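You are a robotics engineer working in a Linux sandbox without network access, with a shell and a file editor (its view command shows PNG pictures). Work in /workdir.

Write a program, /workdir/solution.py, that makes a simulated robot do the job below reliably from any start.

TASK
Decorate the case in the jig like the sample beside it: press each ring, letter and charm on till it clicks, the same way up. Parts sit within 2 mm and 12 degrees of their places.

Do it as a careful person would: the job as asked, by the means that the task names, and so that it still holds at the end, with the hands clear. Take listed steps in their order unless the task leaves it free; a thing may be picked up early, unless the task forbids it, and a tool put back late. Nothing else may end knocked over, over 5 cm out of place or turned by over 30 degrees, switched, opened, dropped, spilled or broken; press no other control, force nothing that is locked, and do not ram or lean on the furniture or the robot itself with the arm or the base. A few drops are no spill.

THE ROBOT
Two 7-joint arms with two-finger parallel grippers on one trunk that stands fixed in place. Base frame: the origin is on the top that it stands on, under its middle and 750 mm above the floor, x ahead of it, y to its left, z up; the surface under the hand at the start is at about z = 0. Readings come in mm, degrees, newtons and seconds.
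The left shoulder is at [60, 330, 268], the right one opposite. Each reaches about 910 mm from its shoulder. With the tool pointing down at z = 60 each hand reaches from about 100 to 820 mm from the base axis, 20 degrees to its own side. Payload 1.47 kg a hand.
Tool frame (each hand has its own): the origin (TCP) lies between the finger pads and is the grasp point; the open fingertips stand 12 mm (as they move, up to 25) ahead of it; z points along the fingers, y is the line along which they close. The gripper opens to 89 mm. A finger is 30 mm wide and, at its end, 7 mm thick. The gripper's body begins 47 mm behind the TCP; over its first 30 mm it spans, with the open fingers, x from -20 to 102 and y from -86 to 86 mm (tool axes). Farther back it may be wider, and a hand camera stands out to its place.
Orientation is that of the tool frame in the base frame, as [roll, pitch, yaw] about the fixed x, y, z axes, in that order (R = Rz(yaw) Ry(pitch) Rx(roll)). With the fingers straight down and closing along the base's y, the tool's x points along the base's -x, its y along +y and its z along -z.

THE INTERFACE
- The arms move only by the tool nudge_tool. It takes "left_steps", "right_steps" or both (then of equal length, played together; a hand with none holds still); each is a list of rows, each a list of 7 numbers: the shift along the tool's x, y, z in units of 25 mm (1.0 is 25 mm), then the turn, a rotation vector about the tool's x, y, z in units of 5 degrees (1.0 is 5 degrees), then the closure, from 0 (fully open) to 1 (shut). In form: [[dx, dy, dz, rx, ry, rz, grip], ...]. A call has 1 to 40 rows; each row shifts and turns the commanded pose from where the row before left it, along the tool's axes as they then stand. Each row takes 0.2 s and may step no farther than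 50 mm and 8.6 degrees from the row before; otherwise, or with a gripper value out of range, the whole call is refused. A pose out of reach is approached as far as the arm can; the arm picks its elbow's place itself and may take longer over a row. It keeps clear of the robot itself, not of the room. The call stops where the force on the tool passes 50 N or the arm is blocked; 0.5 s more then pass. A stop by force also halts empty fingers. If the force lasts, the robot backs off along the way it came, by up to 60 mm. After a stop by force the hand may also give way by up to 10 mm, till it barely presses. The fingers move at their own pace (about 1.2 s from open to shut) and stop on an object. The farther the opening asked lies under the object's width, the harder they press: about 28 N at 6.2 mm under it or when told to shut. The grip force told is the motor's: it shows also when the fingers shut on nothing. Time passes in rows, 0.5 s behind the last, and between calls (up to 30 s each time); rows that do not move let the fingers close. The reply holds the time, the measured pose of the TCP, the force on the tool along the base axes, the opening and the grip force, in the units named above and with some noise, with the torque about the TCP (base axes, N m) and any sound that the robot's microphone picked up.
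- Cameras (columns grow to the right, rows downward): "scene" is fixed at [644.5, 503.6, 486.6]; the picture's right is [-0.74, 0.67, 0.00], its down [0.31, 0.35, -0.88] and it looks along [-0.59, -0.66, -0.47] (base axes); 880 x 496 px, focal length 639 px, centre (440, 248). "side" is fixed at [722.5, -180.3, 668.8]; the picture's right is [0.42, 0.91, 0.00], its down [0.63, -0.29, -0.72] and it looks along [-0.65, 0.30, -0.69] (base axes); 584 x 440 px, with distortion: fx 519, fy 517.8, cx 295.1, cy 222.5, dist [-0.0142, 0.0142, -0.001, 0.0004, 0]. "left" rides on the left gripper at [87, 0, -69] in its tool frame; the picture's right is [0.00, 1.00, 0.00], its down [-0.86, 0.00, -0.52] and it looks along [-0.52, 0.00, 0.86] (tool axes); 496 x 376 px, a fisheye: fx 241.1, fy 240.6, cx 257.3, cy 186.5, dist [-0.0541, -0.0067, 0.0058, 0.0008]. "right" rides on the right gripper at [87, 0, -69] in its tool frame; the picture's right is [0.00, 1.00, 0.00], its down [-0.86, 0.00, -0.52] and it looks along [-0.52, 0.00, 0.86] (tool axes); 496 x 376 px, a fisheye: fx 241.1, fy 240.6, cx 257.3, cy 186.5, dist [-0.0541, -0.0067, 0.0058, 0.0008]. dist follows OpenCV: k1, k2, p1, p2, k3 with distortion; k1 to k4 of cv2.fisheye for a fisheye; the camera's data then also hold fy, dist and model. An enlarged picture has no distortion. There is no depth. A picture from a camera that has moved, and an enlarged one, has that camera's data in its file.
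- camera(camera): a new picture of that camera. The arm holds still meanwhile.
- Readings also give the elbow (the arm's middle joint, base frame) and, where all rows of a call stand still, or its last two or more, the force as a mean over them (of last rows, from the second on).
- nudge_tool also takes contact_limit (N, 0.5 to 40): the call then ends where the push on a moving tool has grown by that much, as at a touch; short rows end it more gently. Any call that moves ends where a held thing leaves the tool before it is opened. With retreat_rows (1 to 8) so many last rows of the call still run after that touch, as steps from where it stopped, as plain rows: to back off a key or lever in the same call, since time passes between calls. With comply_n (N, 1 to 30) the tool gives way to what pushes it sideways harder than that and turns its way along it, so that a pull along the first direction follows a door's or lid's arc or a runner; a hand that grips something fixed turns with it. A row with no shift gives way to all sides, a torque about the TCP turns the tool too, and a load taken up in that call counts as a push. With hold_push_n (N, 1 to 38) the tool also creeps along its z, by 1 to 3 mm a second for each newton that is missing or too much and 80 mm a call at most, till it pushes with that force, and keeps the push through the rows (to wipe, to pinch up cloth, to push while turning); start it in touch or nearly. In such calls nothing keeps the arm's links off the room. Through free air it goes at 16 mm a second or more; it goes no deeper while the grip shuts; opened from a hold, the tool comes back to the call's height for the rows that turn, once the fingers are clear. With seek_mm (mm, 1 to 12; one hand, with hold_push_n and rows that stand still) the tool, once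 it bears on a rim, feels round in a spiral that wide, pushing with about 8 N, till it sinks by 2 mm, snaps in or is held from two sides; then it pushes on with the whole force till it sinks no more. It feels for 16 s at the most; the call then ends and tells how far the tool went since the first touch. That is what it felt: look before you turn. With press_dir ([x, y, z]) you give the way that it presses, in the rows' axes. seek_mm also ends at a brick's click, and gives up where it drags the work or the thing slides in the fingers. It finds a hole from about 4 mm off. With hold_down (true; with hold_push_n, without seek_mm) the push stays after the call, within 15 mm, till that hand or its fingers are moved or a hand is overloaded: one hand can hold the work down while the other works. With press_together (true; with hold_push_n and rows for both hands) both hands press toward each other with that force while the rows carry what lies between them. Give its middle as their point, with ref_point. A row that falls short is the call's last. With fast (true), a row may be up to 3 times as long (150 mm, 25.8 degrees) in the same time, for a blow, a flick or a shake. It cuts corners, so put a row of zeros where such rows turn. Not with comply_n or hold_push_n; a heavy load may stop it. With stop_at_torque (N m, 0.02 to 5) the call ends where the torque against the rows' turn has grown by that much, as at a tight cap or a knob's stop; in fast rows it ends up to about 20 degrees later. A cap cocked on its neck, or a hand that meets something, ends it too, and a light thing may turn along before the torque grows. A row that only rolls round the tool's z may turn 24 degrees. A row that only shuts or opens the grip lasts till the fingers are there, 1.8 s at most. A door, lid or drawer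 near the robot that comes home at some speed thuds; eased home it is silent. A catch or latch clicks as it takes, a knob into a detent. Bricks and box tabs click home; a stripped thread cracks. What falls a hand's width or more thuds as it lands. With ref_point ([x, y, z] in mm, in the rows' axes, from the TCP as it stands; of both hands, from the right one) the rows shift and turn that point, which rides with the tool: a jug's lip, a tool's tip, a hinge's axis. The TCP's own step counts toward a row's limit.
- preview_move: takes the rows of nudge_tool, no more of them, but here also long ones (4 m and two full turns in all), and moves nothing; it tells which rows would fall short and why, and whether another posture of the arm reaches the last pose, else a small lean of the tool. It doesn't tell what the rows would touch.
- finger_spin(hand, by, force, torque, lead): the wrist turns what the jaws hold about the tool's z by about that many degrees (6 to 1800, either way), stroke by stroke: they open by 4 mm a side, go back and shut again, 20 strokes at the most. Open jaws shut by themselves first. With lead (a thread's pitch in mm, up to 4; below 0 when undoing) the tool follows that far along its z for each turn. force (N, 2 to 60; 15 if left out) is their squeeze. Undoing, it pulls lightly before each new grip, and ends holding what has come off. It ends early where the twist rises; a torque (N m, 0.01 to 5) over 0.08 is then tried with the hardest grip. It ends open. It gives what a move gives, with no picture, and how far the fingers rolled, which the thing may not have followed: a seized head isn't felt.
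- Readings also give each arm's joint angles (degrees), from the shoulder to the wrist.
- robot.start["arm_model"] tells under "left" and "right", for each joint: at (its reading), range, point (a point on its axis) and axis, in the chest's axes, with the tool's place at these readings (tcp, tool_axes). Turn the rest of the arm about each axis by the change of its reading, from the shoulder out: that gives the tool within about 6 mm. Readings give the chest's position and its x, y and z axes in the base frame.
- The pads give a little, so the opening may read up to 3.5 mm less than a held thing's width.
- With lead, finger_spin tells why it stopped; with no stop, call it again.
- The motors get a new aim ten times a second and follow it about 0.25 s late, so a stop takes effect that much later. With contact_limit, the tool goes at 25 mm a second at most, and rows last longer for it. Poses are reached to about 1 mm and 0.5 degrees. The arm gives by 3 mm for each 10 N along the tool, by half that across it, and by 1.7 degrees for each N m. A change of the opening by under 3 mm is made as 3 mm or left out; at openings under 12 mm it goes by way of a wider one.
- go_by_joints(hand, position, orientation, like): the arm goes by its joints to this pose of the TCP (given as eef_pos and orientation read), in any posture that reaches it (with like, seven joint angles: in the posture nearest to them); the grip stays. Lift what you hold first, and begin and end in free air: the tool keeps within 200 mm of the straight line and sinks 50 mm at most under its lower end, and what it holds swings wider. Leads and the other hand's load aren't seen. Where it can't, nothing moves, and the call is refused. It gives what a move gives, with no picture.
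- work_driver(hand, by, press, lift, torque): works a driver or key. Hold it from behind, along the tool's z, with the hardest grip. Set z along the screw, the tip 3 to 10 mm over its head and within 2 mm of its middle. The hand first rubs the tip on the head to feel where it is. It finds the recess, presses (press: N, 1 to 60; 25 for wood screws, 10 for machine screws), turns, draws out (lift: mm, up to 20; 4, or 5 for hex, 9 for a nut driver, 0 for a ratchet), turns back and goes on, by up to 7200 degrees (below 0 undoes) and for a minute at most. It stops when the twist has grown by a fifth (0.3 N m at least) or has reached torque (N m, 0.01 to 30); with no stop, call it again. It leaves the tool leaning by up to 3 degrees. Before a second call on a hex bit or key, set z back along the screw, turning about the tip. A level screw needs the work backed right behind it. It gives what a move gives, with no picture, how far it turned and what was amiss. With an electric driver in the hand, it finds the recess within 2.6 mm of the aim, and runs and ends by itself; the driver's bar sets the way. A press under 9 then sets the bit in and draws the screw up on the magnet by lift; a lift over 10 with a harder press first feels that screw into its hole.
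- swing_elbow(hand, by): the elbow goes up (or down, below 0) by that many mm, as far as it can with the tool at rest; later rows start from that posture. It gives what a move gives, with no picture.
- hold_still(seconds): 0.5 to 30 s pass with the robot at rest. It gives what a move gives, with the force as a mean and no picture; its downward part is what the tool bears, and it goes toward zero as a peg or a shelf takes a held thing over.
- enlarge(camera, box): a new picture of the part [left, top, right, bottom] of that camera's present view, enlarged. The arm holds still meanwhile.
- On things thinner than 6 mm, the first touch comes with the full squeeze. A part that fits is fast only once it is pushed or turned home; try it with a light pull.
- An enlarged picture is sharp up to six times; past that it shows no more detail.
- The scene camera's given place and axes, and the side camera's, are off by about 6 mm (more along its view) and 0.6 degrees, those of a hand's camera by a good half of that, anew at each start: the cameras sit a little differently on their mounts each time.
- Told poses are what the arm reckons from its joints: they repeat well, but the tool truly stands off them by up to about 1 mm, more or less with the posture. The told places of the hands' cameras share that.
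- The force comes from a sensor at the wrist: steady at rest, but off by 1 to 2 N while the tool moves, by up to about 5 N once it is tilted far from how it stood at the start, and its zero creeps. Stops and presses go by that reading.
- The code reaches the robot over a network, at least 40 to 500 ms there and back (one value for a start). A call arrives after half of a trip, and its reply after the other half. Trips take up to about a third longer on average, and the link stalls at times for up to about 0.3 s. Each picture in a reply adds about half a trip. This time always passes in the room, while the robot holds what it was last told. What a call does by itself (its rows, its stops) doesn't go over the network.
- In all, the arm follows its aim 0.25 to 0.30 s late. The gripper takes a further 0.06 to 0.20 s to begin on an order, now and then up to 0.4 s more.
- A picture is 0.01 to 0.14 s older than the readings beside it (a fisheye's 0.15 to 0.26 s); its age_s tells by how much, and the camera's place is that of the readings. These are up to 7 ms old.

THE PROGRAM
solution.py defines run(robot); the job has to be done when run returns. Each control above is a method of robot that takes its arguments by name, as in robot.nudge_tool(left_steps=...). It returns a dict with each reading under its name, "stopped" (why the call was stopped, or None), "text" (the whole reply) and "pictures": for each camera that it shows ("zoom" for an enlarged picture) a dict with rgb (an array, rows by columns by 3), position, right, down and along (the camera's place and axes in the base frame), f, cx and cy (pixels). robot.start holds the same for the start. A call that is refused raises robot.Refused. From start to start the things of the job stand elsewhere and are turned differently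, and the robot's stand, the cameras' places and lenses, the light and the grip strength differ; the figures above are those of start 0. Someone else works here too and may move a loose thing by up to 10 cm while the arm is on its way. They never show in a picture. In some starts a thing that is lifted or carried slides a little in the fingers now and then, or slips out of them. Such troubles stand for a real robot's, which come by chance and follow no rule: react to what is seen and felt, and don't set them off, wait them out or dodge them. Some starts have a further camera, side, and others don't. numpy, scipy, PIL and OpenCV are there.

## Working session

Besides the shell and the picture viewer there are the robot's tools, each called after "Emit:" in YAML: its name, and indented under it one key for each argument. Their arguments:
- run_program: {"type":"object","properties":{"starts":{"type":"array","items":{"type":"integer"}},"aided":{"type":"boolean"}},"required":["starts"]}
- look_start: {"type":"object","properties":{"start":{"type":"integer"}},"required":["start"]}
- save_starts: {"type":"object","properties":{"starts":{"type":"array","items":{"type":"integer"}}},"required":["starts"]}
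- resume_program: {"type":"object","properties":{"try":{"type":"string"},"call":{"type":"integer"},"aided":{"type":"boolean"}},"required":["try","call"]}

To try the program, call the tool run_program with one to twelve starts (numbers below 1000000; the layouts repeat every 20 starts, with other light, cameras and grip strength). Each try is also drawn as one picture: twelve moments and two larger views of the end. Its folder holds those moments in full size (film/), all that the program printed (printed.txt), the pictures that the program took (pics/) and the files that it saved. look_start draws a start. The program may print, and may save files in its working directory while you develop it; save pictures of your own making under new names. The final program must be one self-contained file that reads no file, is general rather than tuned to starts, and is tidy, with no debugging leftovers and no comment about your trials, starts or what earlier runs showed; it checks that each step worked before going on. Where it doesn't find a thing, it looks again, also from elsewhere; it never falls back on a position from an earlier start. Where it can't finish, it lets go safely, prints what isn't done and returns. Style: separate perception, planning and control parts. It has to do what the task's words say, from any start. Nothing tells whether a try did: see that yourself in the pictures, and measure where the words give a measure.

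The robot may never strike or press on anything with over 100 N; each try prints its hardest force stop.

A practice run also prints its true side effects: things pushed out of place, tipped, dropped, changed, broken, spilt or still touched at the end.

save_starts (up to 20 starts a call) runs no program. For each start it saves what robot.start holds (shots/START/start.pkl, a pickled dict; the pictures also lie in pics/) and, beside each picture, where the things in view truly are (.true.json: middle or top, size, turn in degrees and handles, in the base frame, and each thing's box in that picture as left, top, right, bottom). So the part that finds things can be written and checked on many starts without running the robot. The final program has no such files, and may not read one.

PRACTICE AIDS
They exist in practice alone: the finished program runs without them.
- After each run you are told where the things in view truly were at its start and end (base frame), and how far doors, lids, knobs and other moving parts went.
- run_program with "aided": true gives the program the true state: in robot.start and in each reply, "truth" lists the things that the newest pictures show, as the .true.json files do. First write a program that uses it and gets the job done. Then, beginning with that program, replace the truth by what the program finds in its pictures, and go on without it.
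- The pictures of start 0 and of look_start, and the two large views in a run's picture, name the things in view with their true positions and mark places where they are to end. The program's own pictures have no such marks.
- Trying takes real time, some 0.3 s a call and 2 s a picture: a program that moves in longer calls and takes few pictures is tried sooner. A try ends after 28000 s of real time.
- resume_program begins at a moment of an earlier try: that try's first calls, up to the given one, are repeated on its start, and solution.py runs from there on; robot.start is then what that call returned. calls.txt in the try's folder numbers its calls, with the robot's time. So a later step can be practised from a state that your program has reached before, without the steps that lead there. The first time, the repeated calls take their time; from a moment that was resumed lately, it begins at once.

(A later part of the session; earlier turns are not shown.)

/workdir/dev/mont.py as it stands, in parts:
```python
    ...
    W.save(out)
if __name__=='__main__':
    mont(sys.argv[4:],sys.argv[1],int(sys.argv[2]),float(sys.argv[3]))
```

Emit:
run_program:
  starts: [0]

```text
start 0: the program ran to its end; ended at 161 s after 125 calls; force stops 0; side effects: none; picture: runs/007_start0/film.png
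truly, at the start (base frame, mm): lens ring middle [321.0, 145.0, 29.0], turned -90.0 degrees; lens ring middle [271.0, 95.0, 29.0], turned -90.0 degrees; lens ring middle [371.0, -69.0, 29.0], turned -90.0 degrees; star charm middle [222.0, -69.0, 30.0], turned -90.0 degrees; gem charm middle [371.0, 145.0, 30.0], turned -90.0 degrees; red letter tile middle [271.0, -117.0, 30.0], turned -90.0 degrees; yellow letter tile middle [221.0, 145.0, 30.0], turned -90.0 degrees; yellow letter tile middle [321.0, -117.0, 30.0], turned -90.0 degrees; blue letter tile middle [371.0, 95.0, 30.0], turned -90.0 degrees; blue letter tile middle [271.0, -69.0, 30.0], turned -90.0 degrees; green letter tile middle [321.0, 95.0, 30.0], turned -90.0 degrees; orange letter tile middle [371.0, -117.0, 30.0], turned -90.0 degrees; heart charm middle [220.0, -117.0, 30.0], turned -90.0 degrees; finger ring holder middle [271.0, 145.0, 30.0], turned -90.0 degrees; flower charm middle [321.0, -69.0, 30.0], turned -90.0 degrees; sample case middle [321.0, -195.0, 15.0], turned -90.0 degrees
truly, at the end (base frame, mm): lens ring middle [321.0, 145.0, 29.0], turned -90.0 degrees; lens ring middle [271.0, 95.0, 29.0], turned -90.0 degrees; lens ring middle [364.0, 35.0, 34.0], turned -90.0 degrees; star charm middle [222.0, -69.0, 30.0], turned -90.0 degrees; gem charm middle [344.0, 151.0, 10.0], turned -102.0 degrees; red letter tile middle [271.0, -117.0, 30.0], turned -90.0 degrees; yellow letter tile middle [221.0, 145.0, 30.0], turned -90.0 degrees; yellow letter tile middle [321.0, -117.0, 30.0], turned -90.0 degrees; blue letter tile middle [371.0, 95.0, 30.0], turned -90.0 degrees; blue letter tile middle [271.0, -69.0, 30.0], turned -90.0 degrees; green letter tile middle [321.0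, 95.0, 30.0], turned -90.0 degrees; orange letter tile middle [371.0, -117.0, 30.0], turned -90.0 degrees; heart charm middle [220.0, -117.0, 30.0], turned -90.0 degrees; finger ring holder middle [271.0, 145.0, 30.0], turned -90.0 degrees; flower charm middle [321.0, -69.0, 30.0], turned -90.0 degrees; studded case middle [321.0, 13.0, 27.0], turned -90.0 degrees
, 89.7] F [-0.1, 0.3, 0.0] M [-0.04, -0.01, -0.01] w 22.1 0.1 
up       t 91.8 [351.6, -6.3, 76.0] err [ 0.2 -0.1 -1. ] [-179.6, -0.2, 89.7] F [0.2, 0.3, -0.4] M [-0.05, 0.03, -0.01] w 22.1 0.1 
ring grasp at [370.7 -69.2  53.6]
ring (0, 4) over [-0.2 -0.1] slid [ 0.  -0.4] end [0.2 3.8 3.1] F [0.3, 0.2, 0.4] M [-0.04, 0.06, -0.01] []
ring (0, 3) over [ 0.  -0.3] slid [0.2 0. ] end [0.4 3.2 2.9] F [0.4, 0.5, 0.6] M [-0.06, 0.06, -0.01] []
ring (0, 2.5) over [-0.1  0.2] slid [0.3 0.3] end [0.3 2.5 3. ] F [-0.1, 0.5, 0.5] M [-0.07, 0.0, -0.01] []
ring (0, 2) over [0.2 0.5] slid [-0.5  0. ] end [-0.1  2.2  2.8] F [-0.2, 0.5, 0.4] M [-0.06, -0.02, -0.01] []
ring (0, 1.5) over [ 0.2 -0.7] slid [-0.3  0.3] end [-0.3  2.   2.9] F [-0.2, 0.4, 0.7] M [-0.07, 0.0, 0.0] []
ring (0, 1) over [-0.3 -0.7] slid [0.4 0. ] end [0.4 0.8 2.1] F [0.0, -0.5, 0.4] M [-0.03, 0.0, 0.0] []
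ring (0, -2) over [ 0.  -0.1] slid [ 0.1 -0.2] end [ 0.2 -2.   2.9] F [-0.2, 0.4, 0.5] M [-0.08, 0.0, 0.0] []
ring (0, -3) over [ 0.  -0.6] slid [ 0.  -0.5] end [ 0.4 -2.8  3.1] F [0.1, 0.3, 0.9] M [-0.08, 0.06, 0.01] []
ring (2, 0) over [-0.3  0.4] slid [0.8 0. ] end [2.5 0.1 2.7] F [0.3, 0.1, 0.5] M [-0.02, 0.05, 0.0] []
ring (3, 0) over [-0.2  0. ] slid [-0.1  0.3] end [3.2 0.7 2.6] F [-0.1, 0.4, 0.2] M [-0.08, 0.01, 0.0] []
ring (-2, 0) over [-0.2  0.2] slid [0. 0.] end [-2.1  0.   3. ] F [-0.2, 0.5, 0.7] M [-0.07, -0.01, -0.01] []
ring (-3, 0) over [-0.4 -0.2] slid [-0.1  0.4] end [-2.9  0.6  2.9] F [0.1, 0.3, 0.5] M [-0.07, 0.04, -0.01] []
ring (0, 0) over [-0.3  0. ] slid [ 0.4 -0.6] end [0.4 0.2 1.5] F [0.1, 0.1, 1.2] M [-0.02, 0.03, 0.0] []
push12   t 156.4 [364.5, 34.5, 59.1] err [0.5 0.7 0. ] [179.7, 0.0, 179.8] F [-0.3, -0.3, 1.9] M [-0.05, 0.04, 0.0] w 17.6 27.1 ["stopped in row 6 (right hand): the force on the tool changed by as much as was asked; the commanded pose now lies on the row's line, as far along as the tool got"]
push18   t 158.6 [364.2, 34.2, 57.8] err [0.2 0.5 0. ] [179.8, 0.0, 179.8] F [-0.5, -0.1, 1.9] M [-0.07, 0.0, 0.0] w 17.6 27.4 ['heard: snap', "stopped in row 8 (right hand): the force on the tool changed by as much as was asked; the commanded pose now lies on the row's line, as far along as the tool got"]
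open     t 159.6 [364.2, 34.2, 57.6] err [ 0.2  0.5 -0.2] [179.8, 0.0, 179.8] F [-0.1, 0.4, 0.4] M [-0.05, -0.01, 0.0] w 23.0 0.0 
up       t 160.6 [363.7, 33.8, 77.4] err [-0.3  0.  -0.4] [179.7, 0.0, 179.8] F [0.1, 0.4, -0.4] M [-0.05, 0.02, 0.0] w 23.0 0.0
```

```bash
cd /workdir; R=$(ls -d runs/*start0 | tail -1); sed -E 's/err \[[^]]*\] //; s/stopped in row ([0-9]+).*tool got/STOP\1/' $R/printed.txt | cut -c1-200 | head -24
```

```text
gem grasp at [370.6 145.2  55.7]
gem (0, 4) over [0.2 1. ] slid [ 0.7 -0.6] end [ 0.7  3.3 -2.5] F [-0.4, 0.4, 1.0] M [-0.09, -0.01, 0.0] []
gem (0, 3) over [-0.7  0.3] slid [ 0.3 -0.6] end [ 0.7  3.  -2.6] F [-0.8, -0.5, 3.6] M [-0.1, -0.01, 0.0] []
gem (0, 2.5) over [-0.2  0.9] slid [ 0.6 -0.4] end [ 0.6  2.1 -2.7] F [-0.1, 0.4, 2.3] M [-0.06, -0.02, 0.0] []
gem (0, 2) over [0.4 0.3] slid [-0.2  0.1] end [ 0.3  2.5 -2.6] F [0.2, 0.5, 1.8] M [-0.01, -0.03, 0.0] []
gem (0, 1.5) over [-0.5  0.2] slid [-0.3  0.5] end [ 0.1  1.9 -2.6] F [-0.1, -0.1, 0.8] M [-0.01, 0.01, -0.01] []
gem (0, 1) over [ 0.3 -0.5] slid [-0.6  0.3] end [ 0.1  1.3 -2.5] F [-0.3, 0.1, 0.5] M [-0.03, -0.02, 0.01] []
gem (0, -2) over [0.2 0.7] slid [ 0.  -0.5] end [ 0.1 -2.2 -2.6] F [0.4, 0.7, 2.1] M [-0.07, 0.04, -0.01] []
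gem (0, -3) over [0.8 0.1] slid [-1.  -0.3] end [-0.5 -2.8 -2.7] F [0.4, 0.7, 3.7] M [-0.04, 0.02, -0.01] []
gem (2, 0) over [0.3 0.2] slid [-0.3 -0.4] end [ 2.1 -0.2 -2.7] F [-0.4, 0.4, 0.5] M [-0.06, -0.04, 0.0] []
gem (3, 0) over [-0.4  0.5] slid [ 0.2 -0.4] end [ 3.7  0.  -2.7] F [-0.6, -0.6, 2.2] M [-0.03, 0.01, -0.01] []
gem (-2, 0) over [-0.3  0.3] slid [-0.2  0.2] end [-1.9  0.2 -2.7] F [-0.4, 0.5, 0.3] M [-0.05, -0.08, -0.01] []
gem (-3, 0) over [0.4 0.2] slid [0.6 0.1] end [-2.7  0.  -2.6] F [-0.8, -0.5, 2.4] M [-0.04, -0.02, 0.0] []
gem (0, 0) over [ 0.5 -0.1] slid [0.3 0. ] end [ 0.2  0.  -2.6] F [0.1, 0.0, 2.3] M [-0.04, 0.04, -0.01] []
push12   t 76.3 [351.0, -6.0, 57.1] [-179.6, -0.2, 89.7] F [-0.3, 0.0, 1.9] M [-0.11, 0.08, -0.01] w 0.0 21.8 ["STOP5"]
push18   t 78.2 [351.2, -5.9, 57.1] [-179.6, -0.2, 89.7] F [-0.3, 0.0, 1.7] M [-0.09, 0.03, 0.0] w 0.0 22.4 ["STOP7"]
push24   t 80.5 [351.2, -5.8, 57.1] [-179.6, -0.2, 89.7] F [-0.6, -0.4, 1.9] M [-0.03, 0.01, 0.0] w 0.0 21.9 ["STOP8"]
push30   t 83.0 [351.3, -5.7, 57.1] [-179.6, -0.2, 89.7] F [-0.7, -0.4, 2.1] M [-0.07, 0.0, 0.0] w 0.0 22.3 ["STOP10"]
push36   t 86.0 [351.2, -5.5, 57.1] [-179.6, -0.2, 89.7] F [-1.2, -0.5, 3.5] M [-0.11, -0.03, 0.01] w 0.0 22.0 ["STOP12"]
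push40   t 89.1 [351.2, -5.4, 57.0] [-179.6, -0.2, 89.7] F [-1.3, -0.7, 4.2] M [-0.1, 0.0, 0.0] w 0.0 21.4 ["STOP13"]
open     t 90.8 [351.2, -5.4, 56.8] [-179.6, -0.2, 89.7] F [-0.1, 0.3, 0.0] M [-0.04, -0.01, -0.01] w 22.1 0.1 
up       t 91.8 [351.6, -6.3, 76.0] [-179.6, -0.2, 89.7] F [0.2, 0.3, -0.4] M [-0.05, 0.03, -0.01] w 22.1 0.1 
ring grasp at [370.7 -69.2  53.6]
ring (0, 4) over [-0.2 -0.1] slid [ 0.  -0.4] end [0.2 3.8 3.1] F [0.3, 0.2, 0.4] M [-0.04, 0.06, -0.01] []
```

```bash
cd /workdir; python3 - <<'EOF'
import json,glob
T={}
for s in (9,14,19,8):
  for f in glob.glob(f'shots/{s}/pics/*.true.json'):
    for t in json.load(open(f))['things']:
        if 'yaw' not in t: T[(s,t['name'])]={k:v for k,v in t.items() if k not in('box','name')}
for k,v in T.items(): print(k,v)
EOF
mkdir -p src; cat > src/a_head.py <<'EOF'
"""Decorate the case in the jig like the sample beside it.

Perception fits edge models of the cases, studs and parts to the hand cameras'
pictures. Planning matches loose parts to the sample and finds an order and grips
that leave room for the fingers. Control picks each part, finds its stud by sight
and touch, and presses until the click is heard.
"""
from dataclasses import dataclass, field

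import cv2
import numpy as np
from scipy.optimize import least_squares, linear_sum_assignment, minimize
from scipy.spatial.transform import Rotation

# Lengths are in mm, angles in degrees and forces in N, in the robot's base frame.

HANDS = ("left", "right")
TOOL_DOWN = np.diag([-1.0, 1.0, -1.0])
MAX_OPENING = 89.0
FINGER_WIDTH, FINGER_THICKNESS = 30.0, 7.0
TIP_REACH = 24.6                # fingertips ahead of the TCP at small openings
CAMERA_AHEAD, CAMERA_ABOVE = 87.0, 69.0
UP = np.array([0.0, 0.0, 1.0])


def turn(yaw):
    """Rotation about the vertical."""
    return Rotation.from_euler("z", yaw, degrees=True).as_matrix()


def wrap(angle, period=360.0):
    """The angle of least size that equals this one, given the period."""
    return (angle + period / 2) % period - period / 2


def heading(vector):
    return np.degrees(np.arctan2(vector[1], vector[0]))


def at_height(point, z):
    return np.array([point[0], point[1], z], float)


@dataclass
class Pose:
    """A rigid placement: where a frame's origin is and how its axes lie."""
    p: np.ndarray
    R: np.ndarray

    @staticmethod
    def level(p, yaw):
        return Pose(np.array(p, float), turn(yaw))

    @property
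    def yaw(self):
        return heading(self.R[:, 0])

    def apply(self, points):
        return np.asarray(points) @ self.R.T + self.p

    def inverse(self):
        return Pose(-self.R.T @ self.p, self.R.T)

    def __matmul__(self, other):
        return Pose(self.apply(other.p), self.R @ other.R)

    def moved(self, step):
        """Shifted by step[:3] and turned about its own origin by the rotation vector step[3:]."""
        spin = Rotation.from_rotvec(np.array(step[3:], float), degrees=True).as_matrix()
        return Pose(self.p + step[:3], spin @ self.R)

EOF
cat > src/b_view.py <<'EOF'

# ---------------------------------------------------------------- perception: pictures

class View:
    """A picture with its camera; `mount` corrects the camera's told pose."""

    def __init__(self, picture, mount=None):
        self.rgb = np.ascontiguousarray(picture["rgb"], np.uint8)
        axes = np.column_stack([picture["right"], picture["down"], picture["along"]])
        self.told = Pose(np.array(picture["position"], float), Rotation.from_matrix(axes).as_matrix())
        self.camera = self.told if mount is None else self.told @ mount
        self.focal = np.array([picture["f"], picture.get("fy", picture["f"])], float)
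        self.centre = np.array([picture["cx"], picture["cy"]], float) - 0.5
        self.fisheye = np.array(picture["dist"], float) if picture.get("model") == "fisheye" else None

    def project(self, points):
        local = (np.asarray(points, float) - self.camera.p) @ self.camera.R
        if self.fisheye is None:
            flat = local[..., :2] / np.maximum(local[..., 2:], 1e-3)
        else:
            off_axis = np.linalg.norm(local[..., :2], axis=-1, keepdims=True) + 1e-9
            angle = np.minimum(np.arctan2(off_axis, local[..., 2:]), 1.6)
            bend = 1 + sum(k * angle ** (2 * i + 2) for i, k in enumerate(self.fisheye))
            flat = local[..., :2] / off_axis * angle * bend
        return flat * self.focal + self.centre

    def shows(self, pixels, margin=3):
        height, width = self.rgb.shape[:2]
        return np.all((pixels >= margin) & (pixels < [width - margin, height - margin]), axis=-1)

    def rectified(self, pose, half, scale):
        """The plane z = 0 of `pose` as seen from above, with a mask of what the picture covers.

        Columns run along the pose's x and rows along its y, `scale` pixels to the mm."""
        xs, ys = (np.arange(-round(h * scale), round(h * scale) + 1) / scale for h in half)
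        grid = np.stack([*np.meshgrid(xs, ys), np.zeros((len(ys), len(xs)))], axis=-1)
        pixels = self.project(pose.apply(grid)).astype(np.float32)
        source_scale = self.focal[0] / np.linalg.norm(pose.p - self.camera.p)
        source = self.rgb
        if source_scale > 1.3 * scale:
            source = cv2.GaussianBlur(source, (0, 0), 0.4 * source_scale / scale)
        return cv2.remap(source, pixels[..., 0], pixels[..., 1], cv2.INTER_LINEAR), self.shows(pixels)

EOF
cat > src/m_arm.py <<'EOF'

# ---------------------------------------------------------------- control: one arm

class Blocked(Exception):
    """A move through free air didn't arrive."""


class Arm:
    """One arm with its gripper and camera."""

    def __init__(self, robot, hand):
        self.robot, self.hand = robot, hand
        self.reading = robot.start
        model = robot.start["arm_model"][hand]
        self.shoulder = np.array(model["point"][0][:2], float)
        self.wrist_sense = np.sign(model["axis"][6][2])
        self.lens = robot.start["pictures"][hand]
        self.lens_in_tool = self.tool.inverse() @ View(self.lens).told
        self.mount = Pose(np.zeros(3), np.eye(3))
        self.aim = self.tool
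        self.closure = 1 - self.opening / MAX_OPENING

    @property
    def tool(self):
        angles = self.reading[self.hand + "_orientation"]
        return Pose(np.array(self.reading[self.hand + "_eef_pos"], float),
                    Rotation.from_euler("xyz", angles, degrees=True).as_matrix())

    @property
    def yaw(self):
        return heading(-self.aim.R[:, 0])

    @property
    def opening(self):
        return self.reading[self.hand + "_grip_width"]

    def wrist_angle(self, point, yaw):
        """About how far the last joint is from the middle of its range at this pose."""
        return wrap(yaw + 180 - heading(point[:2] - self.shoulder))

    def strain(self, point, yaw):
        """How awkward a pose with the tool down is; up to 1 is within easy reach."""
        radius = np.linalg.norm(point[:2] - self.shoulder)
        return max(abs(radius - 400) / 250, abs(self.wrist_angle(point, yaw)) / 160)

    def rows_to(self, goal, spin, step):
        """Rows from the commanded pose to `goal`, turning by `spin` about the vertical on the way."""
        lean = Rotation.from_matrix((turn(spin) @ self.aim.R).T @ goal.R).as_rotvec()
        turning = abs(spin) + np.degrees(np.linalg.norm(lean))
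        count = int(np.ceil(max(np.linalg.norm(goal.p - self.aim.p) / step, turning / 8.0, 1)))
        rows, before = [], self.aim
        for share in np.arange(1, count + 1) / count:
            pose = Pose(self.aim.p + share * (goal.p - self.aim.p),
                        turn(share * spin) @ self.aim.R @ Rotation.from_rotvec(share * lean).as_matrix())
            change = before.inverse() @ pose
            spin_row = Rotation.from_matrix(change.R).as_rotvec(degrees=True)
            rows.append([*(change.p / 25).tolist(), *(spin_row / 5).tolist(), self.closure])
            before = pose
        return rows

    def send(self, rows, **options):
        for first in range(0, len(rows), 40):
            self.reading = self.robot.nudge_tool(**{self.hand + "_steps": rows[first:first + 40]}, **options)
            if self.reading["stopped"]:
                self.aim = self.tool
                return False
        return True

    def rest_rows(self, count):
        return [[0.0] * 6 + [self.closure]] * count

    def move(self, point, yaw=None, step=40.0, opening=None):
        """Go through free air to a pose with the tool down, the way round that the wrist allows."""
        yaw = self.yaw if yaw is None else yaw
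        goal = Pose(np.array(point, float), turn(yaw) @ TOOL_DOWN)
        swing = wrap(heading(goal.p[:2] - self.shoulder) - heading(self.aim.p[:2] - self.shoulder))
        wrist = self.wrist_sense * self.reading[self.hand + "_joint angles"][6] - swing
        spin = wrap(yaw - self.yaw)
        if abs(wrist + spin) > 180:
            spin -= 360 * np.sign(wrist + spin)
        if opening is not None:
            self.closure = 1 - opening / MAX_OPENING
        if not self.send(self.rows_to(goal, spin, step) + self.rest_rows(2)):
            raise Blocked(self.reading["stopped"])
        miss = goal.inverse() @ self.tool
        miss_turn = Rotation.from_matrix(miss.R).as_rotvec()
        self.aim = goal @ Pose(0.3 * miss.p, Rotation.from_rotvec(0.3 * miss_turn).as_matrix())

    def look(self, point, radius):
        """An enlarged picture of everything within `radius` of a point."""
        wide = View(self.lens)
        wide.camera = self.tool @ self.lens_in_tool @ self.mount
        ray = np.asarray(point, float) - wide.camera.p
        half = max(wide.focal[0] * np.arctan(radius / np.linalg.norm(ray)), 41)
        size = np.array(wide.rgb.shape[1::-1])
        middle = np.clip(wide.project(point), half, size - half)
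        box = np.clip(np.concatenate([middle - half, middle + half]), 0, np.tile(size, 2))
        reply = self.robot.enlarge(camera=self.hand, box=[int(round(v)) for v in box])
        return View(reply["pictures"]["zoom"], self.mount)

EOF
cat > dev/collect.py <<'EOF'
import pickle
def run(robot):
    arms={h:Arm(robot,h) for h in HANDS}
    T=robot.start['truth']
    hold=[t for t in T if t['name']=='finger ring holder'][0]['centre']
    jig=np.array([hold[0]+50,hold[1]-133,30.]); sample=jig+[0,-207,-14]
    parts=[t for t in T if 'yaw' in t and 'case' not in t['name']]
    out=[]
    def snap(a,tag,p,r):
        v=a.look(p,r); out.append(dict(tag=tag,hand=a.hand,p=np.array(p),tool=(a.tool.p,a.tool.R),pic=dict(rgb=v.rgb,position=v.told.p,right=v.told.R[:,0],down=v.told.R[:,1],along=v.told.R[:,2],f=v.focal[0],cx=v.centre[0]+.5,cy=v.centre[1]+.5)))
    def mv(a,p,yaw,**k):
        a.move(p,yaw,**k); e=a.tool.p-p
        J=a.reading[a.hand+'_joint angles']
        if np.abs(e).max()>1.2: print(a.hand,np.round(p),yaw,'err',e.round(1),'J7',J[6],'pred',round(a.wrist_sense*a.wrist_angle(np.array(p),yaw)),'strain',round(a.strain(np.array(p),yaw),2))
    def park(a):
        s=np.sign(a.shoulder[1]); mv(a,at_height(a.tool.p,300),a.yaw); mv(a,[313,s*448,300],180)
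    def over(a,p,z,yaws,off=87):
        c=[(at_height(p,z)+turn(y)@[off,0,0],y) for y in yaws]
        q,y=min(c,key=lambda c:a.strain(*c)); mv(a,q,y)
    for a in arms.values():
        s=np.sign(a.shoulder[1]); mv(a,[313,s*448,300],a.yaw+s*0)
    for a in arms.values(): park(a)
    for h in ('right','left'):
        a=arms[h]; s=np.sign(a.shoulder[1])
        mv(a,at_height(jig,250),180)
        for y in (180,s*90,0,-s*90):
            q=at_height(jig,170)+turn(y)@[60,0,0]
            if a.strain(q,y)>1: continue
            mv(a,q,y)
            for dx in (-38,38): snap(a,f'jig_top{y}',jig+[dx,0,0],48)
            q=at_height(jig,90)+turn(y)@[35,0,0]
            if a.strain(q,y)>1: continue
            mv(a,q,y)
            snap(a,f'jig_low{y}',jig,55)
            mv(a,at_height(q,120),y)
        if h=='right':
            mv(a,at_height(a.tool.p,170),a.yaw)
            over(a,sample,170,(0,90,180,-90),70)
            for dx in (-38,38): snap(a,'sample',sample+[dx,0,0],48)
            snap(a,'sample_all',sample,100)
            for dy in (-105,105):
                over(a,jig+[-20,dy,0],230,(0,90,180,-90),70)
                snap(a,'survey',jig+[-20,dy,0],115)
                for t in parts:
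                    if (t['centre'][1]-jig[1])*dy>0: snap(a,'top '+t['name'],t['centre'],20)
        for t in sorted(parts,key=lambda t:t['centre'][:2]):
            c=np.array(t['centre'])
            if min(arms.values(),key=lambda b:b.strain(c,np.sign(b.shoulder[1])*90)) is not a: continue
            y=180 if ('lens' in t['name'] or 'flower' in t['name']) else s*90
            mv(a,at_height(c,80),y,opening=40)
            snap(a,'obl '+t['name'],c,22)
        park(a)
    pickle.dump(dict(views=out,jig=jig,sample=sample),open('views.pkl','wb'))
EOF
cat src/a_head.py src/b_view.py src/m_arm.py dev/collect.py > solution.py
```

```text
(9, 'print key') {'centre': [577.0, 122.0, 83.0], 'handles': [[577.0, 122.0, 84.0]], 'moves': 'slides', 'axis': [0.0, 0.0, -1.0], 'now': -0.0, 'shut_open': [0.0, 2.0]}
(14, 'curing lamp start key') {'centre': [545.0, -62.0, 63.0], 'handles': [[545.0, -62.0, 64.0]], 'moves': 'slides', 'axis': [0.0, 0.0, -1.0], 'now': -0.0, 'shut_open': [0.0, 2.0]}
(8, 'print key') {'centre': [577.0, 72.0, 83.0], 'handles': [[577.0, 72.0, 84.0]], 'moves': 'slides', 'axis': [0.0, 0.0, -1.0], 'now': -0.0, 'shut_open': [0.0, 2.0]}
```

Emit:
run_program:
  starts: [2,3,14]
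  aided: true

```text
start 2: the program ran to its end; ended at 161 s after 115 calls; force stops 0; side effects: none; picture: runs/008_start2/film.png
truly, at the start (base frame, mm): lens ring middle [321.0, -55.0, 29.0], turned -90.0 degrees; lens ring middle [271.0, -105.0, 29.0], turned -90.0 degrees; lens ring middle [371.0, -269.0, 29.0], turned -90.0 degrees; star charm middle [222.0, -269.0, 30.0], turned -90.0 degrees; gem charm middle [371.0, -55.0, 30.0], turned -90.0 degrees; red letter tile middle [271.0, -317.0, 30.0], turned -90.0 degrees; yellow letter tile middle [221.0, -55.0, 30.0], turned -90.0 degrees; yellow letter tile middle [321.0, -317.0, 30.0], turned -90.0 degrees; blue letter tile middle [371.0, -105.0, 30.0], turned -90.0 degrees; blue letter tile middle [271.0, -269.0, 30.0], turned -90.0 degrees; green letter tile middle [321.0, -105.0, 30.0], turned -90.0 degrees; orange letter tile middle [371.0, -317.0, 30.0], turned -90.0 degrees; heart charm middle [220.0, -317.0, 30.0], turned -90.0 degrees; finger ring holder middle [271.0, -55.0, 30.0], turned -90.0 degrees; flower charm middle [321.0, -269.0, 30.0], turned -90.0 degrees; parcel scale tare button middle [514.0, -515.0, 19.0], slid to -0.0 (shut 0.0, open 2.0)
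truly, at the end (base frame, mm): lens ring middle [321.0, -55.0, 29.0], turned -90.0 degrees; lens ring middle [271.0, -105.0, 29.0], turned -90.0 degrees; lens ring middle [371.0, -269.0, 29.0], turned -90.0 degrees; star charm middle [222.0, -269.0, 30.0], turned -90.0 degrees; gem charm middle [371.0, -55.0, 30.0], turned -90.0 degrees; red letter tile middle [271.0, -317.0, 30.0], turned -90.0 degrees; yellow letter tile middle [221.0, -55.0, 30.0], turned -90.0 degrees; yellow letter tile middle [321.0, -317.0, 30.0], turned -90.0 degrees; blue letter tile middle [371.0, -105.0, 30.0], turned -90.0 degrees; blue letter tile middle [271.0, -269.0, 30.0], turned -90.0 degrees; green letter tile middle [321.0, -105.0, 30.0], turned -90.0 degrees; orange letter tile middle [371.0, -317.0, 30.0], turned -90.0 degrees; heart charm middle [220.0, -317.0, 30.0], turned -90.0 degrees; finger ring holder middle [271.0, -55.0, 30.0], turned -90.0 degrees; flower charm middle [321.0, -269.0, 30.0], turned -90.0 degrees; sponge middle [300.0, -500.0, 16.0]
truly, parts that move: parcel scale tare button slides from 0 (shut) to 2 (open) mm: -0 at the start, -0 to -0 on the way, -0 at the end
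left [313. 448. 300.] 0.1000000000000008 err [ 0.   0.6 -1.5] J7 149.7 pred 155 strain 0.97
right [ 321. -153.   90.] 90.0 err [-0.1 -0.4  1.2] J7 106.8 pred 124 strain 0.78
left [ 321. -248.  170.] -90.0 err [-0.1  0.   1.3] J7 156.9 pred 156 strain 0.97
left [313. 448. 300.] 180 err [-1.5  0.7 -1.2] J7 0.8 pred -25 strain 0.48

start 3: the program ran to its end; ended at 164 s after 115 calls; force stops 0; side effects: none; picture: runs/008_start3/film.png
truly, at the start (base frame, mm): lens ring middle [271.0, -5.0, 29.0], turned -90.0 degrees; lens ring middle [221.0, -55.0, 29.0], turned -90.0 degrees; lens ring middle [321.0, -219.0, 29.0], turned -90.0 degrees; star charm middle [172.0, -219.0, 30.0], turned -90.0 degrees; gem charm middle [321.0, -5.0, 30.0], turned -90.0 degrees; red letter tile middle [221.0, -267.0, 30.0], turned -90.0 degrees; yellow letter tile middle [171.0, -5.0, 30.0], turned -90.0 degrees; yellow letter tile middle [271.0, -267.0, 30.0], turned -90.0 degrees; blue letter tile middle [321.0, -55.0, 30.0], turned -90.0 degrees; blue letter tile middle [221.0, -219.0, 30.0], turned -90.0 degrees; green letter tile middle [271.0, -55.0, 30.0], turned -90.0 degrees; orange letter tile middle [321.0, -267.0, 30.0], turned -90.0 degrees; heart charm middle [170.0, -267.0, 30.0], turned -90.0 degrees; finger ring holder middle [221.0, -5.0, 30.0], turned -90.0 degrees; flower charm middle [271.0, -219.0, 30.0], turned -90.0 degrees; print key middle [527.0, -28.0, 83.0], slid to -0.0 (shut 0.0, open 2.0)
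truly, at the end (base frame, mm): lens ring middle [271.0, -5.0, 29.0], turned -90.0 degrees; lens ring middle [221.0, -55.0, 29.0], turned -90.0 degrees; lens ring middle [321.0, -219.0, 29.0], turned -90.0 degrees; star charm middle [172.0, -219.0, 30.0], turned -90.0 degrees; gem charm middle [321.0, -5.0, 30.0], turned -90.0 degrees; red letter tile middle [221.0, -267.0, 30.0], turned -90.0 degrees; yellow letter tile middle [171.0, -5.0, 30.0], turned -90.0 degrees; yellow letter tile middle [271.0, -267.0, 30.0], turned -90.0 degrees; blue letter tile middle [321.0, -55.0, 30.0], turned -90.0 degrees; blue letter tile middle [221.0, -219.0, 30.0], turned -90.0 degrees; green letter tile middle [271.0, -55.0, 30.0], turned -90.0 degrees; orange letter tile middle [321.0, -267.0, 30.0], turned -90.0 degrees; heart charm middle [170.0, -267.0, 30.0], turned -90.0 degrees; finger ring holder middle [221.0, -5.0, 30.0], turned -90.0 degrees; flower charm middle [271.0, -219.0, 30.0], turned -90.0 degrees; sealer arm middle [514.0, 350.0, 152.0], turned to -20.0 degrees (shut -20.0, open 0.0)
truly, parts that move: print key slides from 0 (shut) to 2 (open) mm: -0 at the start, -0 to -0 on the way, -0 at the end; sealer arm turns from -20 (shut) to 0 (open) degrees: -20 at the start, -20 to -20 on the way, -20 at the end
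left [313. 448. 300.] -7.016709298534876e-15 err [ 0.2 -0.1  2.2] J7 149.6 pred 155 strain 0.97
left [313. 448. 300.] 180 err [ 0.2 -0.4  1.7] J7 -5.5 pred -25 strain 0.48
right [ 271. -415.  170.] -90 err [-1.4 -0.3 -0.3] J7 -84.6 pred -112 strain 0.7
left [ 271. -198.  170.] -90.0 err [ 0.6 -0.5  1.4] J7 160.6 pred 158 strain 0.99
left [ 170. -267.   80.] 90.0 err [21.7 19.8  8.3] J7 40.5 pred -10 strain 0.83
left [171.  -5.  80.] 90.0 err [-100.1  -16.4    5.8] J7 15.1 pred -18 strain 0.19
left [ 172. -219.   80.] 90.0 err [-16.9  34.1   3.5] J7 25.7 pred -12 strain 0.64
left [ 221. -267.   80.] 90.0 err [ 1.  39.4  2.6] J7 14.7 pred -15 strain 0.87
left [ 221. -219.   80.] 90.0 err [-5.6 27.2  1.5] J7 10.6 pred -16 strain 0.69
left [221. -55.  80.] 180 err [-22.2  18.1   1.7] J7 76.1 pred 67 strain 0.42
left [221.  -5.  80.] 90.0 err [-19.5  12.7   1.5] J7 -23.6 pred -26 strain 0.16
left [271. -55.  80.] 90.0 err [-10.1  12.7   0.8] J7 -21.9 pred -29 strain 0.18
left [271.  -5.  80.] 180 err [-9.8  8.2  1.8] J7 60.2 pred 58 strain 0.36
left [321. -55.  80.] 90.0 err [-5.3  7.7  0.8] J7 -26.5 pred -34 strain 0.26
left [321.  -5.  80.] 90.0 err [-4.2  5.   0.8] J7 -34.1 pred -38 strain 0.24
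left [317.  -0. 300.] 90.32999997654353 err [-3.3  4.1  0.7] J7 -41.8 pred -38 strain 0.23
left [313. 448. 300.] 180 err [-6.5  2.9  0.3] J7 -17.4 pred -25 strain 0.48

start 14: the program ran to its end; ended at 189 s after 116 calls; force stops 0; side effects: none; picture: runs/008_start14/film.png
truly, at the start (base frame, mm): lens ring middle [321.0, 145.0, 29.0], turned -90.0 degrees; lens ring middle [271.0, 95.0, 29.0], turned -90.0 degrees; lens ring middle [371.0, -69.0, 29.0], turned -90.0 degrees; star charm middle [222.0, -69.0, 30.0], turned -90.0 degrees; gem charm middle [371.0, 145.0, 30.0], turned -90.0 degrees; red letter tile middle [271.0, -117.0, 30.0], turned -90.0 degrees; yellow letter tile middle [221.0, 145.0, 30.0], turned -90.0 degrees; yellow letter tile middle [321.0, -117.0, 30.0], turned -90.0 degrees; blue letter tile middle [371.0, 95.0, 30.0], turned -90.0 degrees; blue letter tile middle [271.0, -69.0, 30.0], turned -90.0 degrees; green letter tile middle [321.0, 95.0, 30.0], turned -90.0 degrees; orange letter tile middle [371.0, -117.0, 30.0], turned -90.0 degrees; heart charm middle [220.0, -117.0, 30.0], turned -90.0 degrees; finger ring holder middle [271.0, 145.0, 30.0], turned -90.0 degrees; flower charm middle [321.0, -69.0, 30.0], turned -90.0 degrees; curing lamp start key middle [545.0, -62.0, 63.0], slid to -0.0 (shut 0.0, open 2.0)
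truly, at the end (base frame, mm): lens ring middle [321.0, 145.0, 29.0], turned -90.0 degrees; lens ring middle [271.0, 95.0, 29.0], turned -90.0 degrees; lens ring middle [371.0, -69.0, 29.0], turned -90.0 degrees; star charm middle [222.0, -69.0, 30.0], turned -90.0 degrees; gem charm middle [371.0, 145.0, 30.0], turned -90.0 degrees; red letter tile middle [271.0, -117.0, 30.0], turned -90.0 degrees; yellow letter tile middle [221.0, 145.0, 30.0], turned -90.0 degrees; yellow letter tile middle [321.0, -117.0, 30.0], turned -90.0 degrees; blue letter tile middle [371.0, 95.0, 30.0], turned -90.0 degrees; blue letter tile middle [271.0, -69.0, 30.0], turned -90.0 degrees; green letter tile middle [321.0, 95.0, 30.0], turned -90.0 degrees; orange letter tile middle [371.0, -117.0, 30.0], turned -90.0 degrees; heart charm middle [220.0, -117.0, 30.0], turned -90.0 degrees; finger ring holder middle [271.0, 145.0, 30.0], turned -90.0 degrees; flower charm middle [321.0, -69.0, 30.0], turned -90.0 degrees; sealer time dial middle [407.0, 500.0, 34.0], turned to -45.0 degrees (shut -45.0, open 45.0)
truly, parts that move: curing lamp start key slides from 0 (shut) to 2 (open) mm: -0 at the start, -0 to -0 on the way, -0 at the end; sealer time dial turns from -45 (shut) to 45 (open) degrees: -45 at the start, -45 to -45 on the way, -45 at the end; print key slides from 0 (shut) to 2 (open) mm: -0 at the start, -0 to -0 on the way, -0 at the end
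left [261.  12. 170.] 180 err [-0.4  1.3  0.2] J7 51.6 pred 58 strain 0.36
left [321. -23.  90.] -90.0 err [0.  0.6 1.4] J7 144.8 pred 144 strain 0.9
```

```bash
cd /workdir; cat > dev/reach.py <<'EOF'
def run(robot):
    arms={h:Arm(robot,h) for h in HANDS}
    for a in arms.values():
        s=np.sign(a.shoulder[1]); a.move([313,s*448,300])
    for a in arms.values():
        s=np.sign(a.shoulder[1]); a.move([313,s*448,300],180)
    seen=set()
    for h,a in arms.items():
        s=np.sign(a.shoulder[1])
        a.move([300,-150 if h=='right' else -50,120],180)
        pts=[(170,-267),(172,-219),(221,-267),(220,-317),(271,-317),(171,-5),(171,45),(221,145),(371,145),(371,-317),(130,-230),(130,-100),(130,0),(130,100),(150,-350),(150,-420),(420,200)]
        for p in pts:
            res=[]
            for y in (0,90,180,-90):
                goal=Pose(np.array([*p,52.]),turn(y)@TOOL_DOWN)
                swing = wrap(heading(goal.p[:2] - a.shoulder) - heading(a.aim.p[:2] - a.shoulder))
                wrist = a.wrist_sense * a.reading[h + "_joint angles"][6] - swing
                spin = wrap(y - a.yaw)
                if abs(wrist + spin) > 180: spin -= 360 * np.sign(wrist + spin)
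                r=robot.preview_move(**{h+'_steps':a.rows_to(goal,spin,40)})
                ok='every row' in r['text']
                res.append('ok' if ok else '--')
                if not ok and len(seen)<4: seen.add(r['text']); print('   ',p,y,list(r.keys())[:2],r['text'][:400])
            print(h,p,round(np.linalg.norm(p-a.shoulder)),res)
        a.move([313,s*448,300],180)
EOF
cat src/a_head.py src/b_view.py src/m_arm.py dev/reach.py > solution.py
cat > dev/lib.py <<'EOF'
import glob, pickle, sys, os
ROOT='/workdir'
def load_src(pattern='src/[a-w]_*.py'):
    ns={'__name__':'sol'}
    import types
    m=types.ModuleType('sol'); sys.modules['sol']=m
    for f in sorted(glob.glob(os.path.join(ROOT,pattern))):
        exec(compile(open(f).read(),f,'exec'),m.__dict__)
    return m
def sheet(ims,out,cols,size=None,labels=None):
    import cv2, numpy as np
    if size: ims=[cv2.resize(i,(size,int(size*i.shape[0]/i.shape[1])),interpolation=cv2.INTER_AREA) for i in ims]
    h=max(i.shape[0] for i in ims); w=max(i.shape[1] for i in ims)
    W=np.zeros((h*((len(ims)+cols-1)//cols),w*cols,3),np.uint8)
    for k,i in enumerate(ims):
        y,x=h*(k//cols),w*(k%cols); W[y:y+i.shape[0],x:x+i.shape[1]]=i
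        if labels: cv2.putText(W,labels[k],(x+3,y+14),0,0.45,(255,255,0),1)
    cv2.imwrite(out,W[...,::-1])
EOF
python3 - <<'EOF'
import sys; sys.path.insert(0,'/workdir/dev')
from lib import *
ims=[];L=[]
for s in (2,14):
    D=pickle.load(open(f'/workdir/runs/008_start{s}/views.pkl','rb'))
    V=[v for v in D['views'] if v['hand']=='right' and not v['tag'].startswith(('top','obl'))]
    print([v['tag'] for v in V], [round(v['pic']['f']) for v in V])
    for v in V[:6]+V[-5:-4]+V[-3:]: ims.append(v['pic']['rgb']); L.append(v['tag'])
sheet(ims,'/workdir/pics/m1.png',5,330,L)
EOF
```

```text
['jig_top180', 'jig_top180', 'jig_low180', 'jig_top-90.0', 'jig_top-90.0', 'jig_low-90.0', 'jig_top0', 'jig_top0', 'jig_low0', 'jig_top90.0', 'jig_top90.0', 'jig_low90.0', 'sample', 'sample', 'sample_all', 'survey', 'survey'] [1018, 672, 532, 784, 789, 534, 673, 1018, 539, 779, 784, 539, 784, 779, 391, 414, 408]
['jig_top180', 'jig_top180', 'jig_low180', 'jig_top-90.0', 'jig_top-90.0', 'jig_low-90.0', 'jig_top0', 'jig_top0', 'jig_low0', 'jig_top90.0', 'jig_top90.0', 'jig_low90.0', 'sample', 'sample', 'sample_all', 'survey', 'survey'] [1018, 672, 534, 782, 785, 542, 677, 1018, 539, 787, 776, 541, 774, 779, 391, 414, 411]
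```

Emit:
run_program:
  starts: [3]
  aided: true

```text
start 3: the program ran to its end; ended at 49 s after 145 calls; force stops 0; side effects: none; picture: runs/009_start3/film.png
truly, at the start (base frame, mm): lens ring middle [271.0, -5.0, 29.0], turned -90.0 degrees; lens ring middle [221.0, -55.0, 29.0], turned -90.0 degrees; lens ring middle [321.0, -219.0, 29.0], turned -90.0 degrees; star charm middle [172.0, -219.0, 30.0], turned -90.0 degrees; gem charm middle [321.0, -5.0, 30.0], turned -90.0 degrees; red letter tile middle [221.0, -267.0, 30.0], turned -90.0 degrees; yellow letter tile middle [171.0, -5.0, 30.0], turned -90.0 degrees; yellow letter tile middle [271.0, -267.0, 30.0], turned -90.0 degrees; blue letter tile middle [321.0, -55.0, 30.0], turned -90.0 degrees; blue letter tile middle [221.0, -219.0, 30.0], turned -90.0 degrees; green letter tile middle [271.0, -55.0, 30.0], turned -90.0 degrees; orange letter tile middle [321.0, -267.0, 30.0], turned -90.0 degrees; heart charm middle [170.0, -267.0, 30.0], turned -90.0 degrees; finger ring holder middle [221.0, -5.0, 30.0], turned -90.0 degrees; flower charm middle [271.0, -219.0, 30.0], turned -90.0 degrees; print key middle [527.0, -28.0, 83.0], slid to -0.0 (shut 0.0, open 2.0)
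truly, at the end (base frame, mm): lens ring middle [271.0, -5.0, 29.0], turned -90.0 degrees; lens ring middle [221.0, -55.0, 29.0], turned -90.0 degrees; lens ring middle [321.0, -219.0, 29.0], turned -90.0 degrees; star charm middle [172.0, -219.0, 30.0], turned -90.0 degrees; gem charm middle [321.0, -5.0, 30.0], turned -90.0 degrees; red letter tile middle [221.0, -267.0, 30.0], turned -90.0 degrees; yellow letter tile middle [171.0, -5.0, 30.0], turned -90.0 degrees; yellow letter tile middle [271.0, -267.0, 30.0], turned -90.0 degrees; blue letter tile middle [321.0, -55.0, 30.0], turned -90.0 degrees; blue letter tile middle [221.0, -219.0, 30.0], turned -90.0 degrees; green letter tile middle [271.0, -55.0, 30.0], turned -90.0 degrees; orange letter tile middle [321.0, -267.0, 30.0], turned -90.0 degrees; heart charm middle [170.0, -267.0, 30.0], turned -90.0 degrees; finger ring holder middle [221.0, -5.0, 30.0], turned -90.0 degrees; flower charm middle [271.0, -219.0, 30.0], turned -90.0 degrees; sealer arm middle [514.0, 350.0, 152.0], turned to -20.0 degrees (shut -20.0, open 0.0)
truly, parts that move: print key slides from 0 (shut) to 2 (open) mm: -0 at the start, -0 to -0 on the way, -0 at the end; sealer arm turns from -20 (shut) to 0 (open) degrees: -20 at the start, -20 to -20 on the way, -20 at the end
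ll short: row 19, 20, 21, 22, 23 (row 19: the arm would meet the robot's body; short by 11.0 mm and 7.0 degrees; no clear posture reaches the last pose from here; it does with the tool turned by [-15.0, 0.0, 0.0] degrees about the base axes)
    (170, -267) 90 ['stopped', 'text'] left hand would fall short: row 12 (row 12: the arm would meet the robot's body; short by 11.0 mm and 4.0 degrees; no clear posture reaches the last pose from here)
    (170, -267) -90 ['stopped', 'text'] left hand would fall short: row 12 (row 12: the arm would meet the other arm; short by 10.0 mm and 3.0 degrees; no clear posture reaches the last pose from here)
left (170, -267) 607 ['--', '--', 'ok', '--']
left (172, -219) 560 ['ok', 'ok', 'ok', 'ok']
left (221, -267) 618 ['ok', 'ok', 'ok', 'ok']
    (220, -317) 0 ['stopped', 'text'] left hand would fall short: row 20, 21, 22, 23 (row 20: the arm would meet the robot's body; short by 4.0 mm and 2.0 degrees; no clear posture reaches the last pose from here; it does with the tool turned by [-11.0, 11.0, 0.0] degrees about the base axes)
left (220, -317) 666 ['--', 'ok', 'ok', 'ok']
left (271, -317) 681 ['ok', 'ok', 'ok', 'ok']
left (171, -5) 353 ['ok', 'ok', 'ok', 'ok']
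left (171, 45) 306 ['ok', 'ok', 'ok', 'ok']
left (221, 145) 245 ['ok', 'ok', 'ok', 'ok']
left (371, 145) 362 ['ok', 'ok', 'ok', 'ok']
left (371, -317) 718 ['ok', 'ok', 'ok', 'ok']
left (130, -230) 564 ['--', '--', '--', '--']
left (130, -100) 436 ['ok', 'ok', 'ok', 'ok']
left (130, 0) 337 ['ok', 'ok', 'ok', 'ok']
left (130, 100) 240 ['ok', 'ok', 'ok', 'ok']
left (150, -350) 686 ['--', '--', '--', '--']
left (150, -420) 755 ['--', '--', '--', '--']
left (420, 200) 383 ['ok', 'ok', 'ok', 'ok']
right (170, -267) 127 ['--', '--', '--', '--']
right (172, -219) 158 ['--', '--', '--', '--']
right (221, -267) 173 ['ok', 'ok', 'ok', 'ok']
right (220, -317) 161 ['--', '--', '--', '--']
right (271, -317) 211 ['ok', 'ok', 'ok', 'ok']
right (171, -5) 343 ['ok', 'ok', 'ok', 'ok']
right (171, 45) 391 ['ok', 'ok', 'ok', 'ok']
right (221, 145) 502 ['ok', 'ok', 'ok', 'ok']
right (371, 145) 568 ['ok', 'ok', 'ok', 'ok']
right (371, -317) 311 ['ok', 'ok', 'ok', 'ok']
right (130, -230) 122 ['--', '--', '--', '--']
right (130, -100) 240 ['ok', 'ok', 'ok', 'ok']
right (130, 0) 337 ['ok', 'ok', 'ok', 'ok']
right (130, 100) 436 ['ok', 'ok', 'ok', 'ok']
right (150, -350) 92 ['--', '--', '--', '--']
right (150, -420) 127 ['--', '--', '--', '--']
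right (420, 200) 641 ['ok', 'ok', 'ok', 'ok']
```

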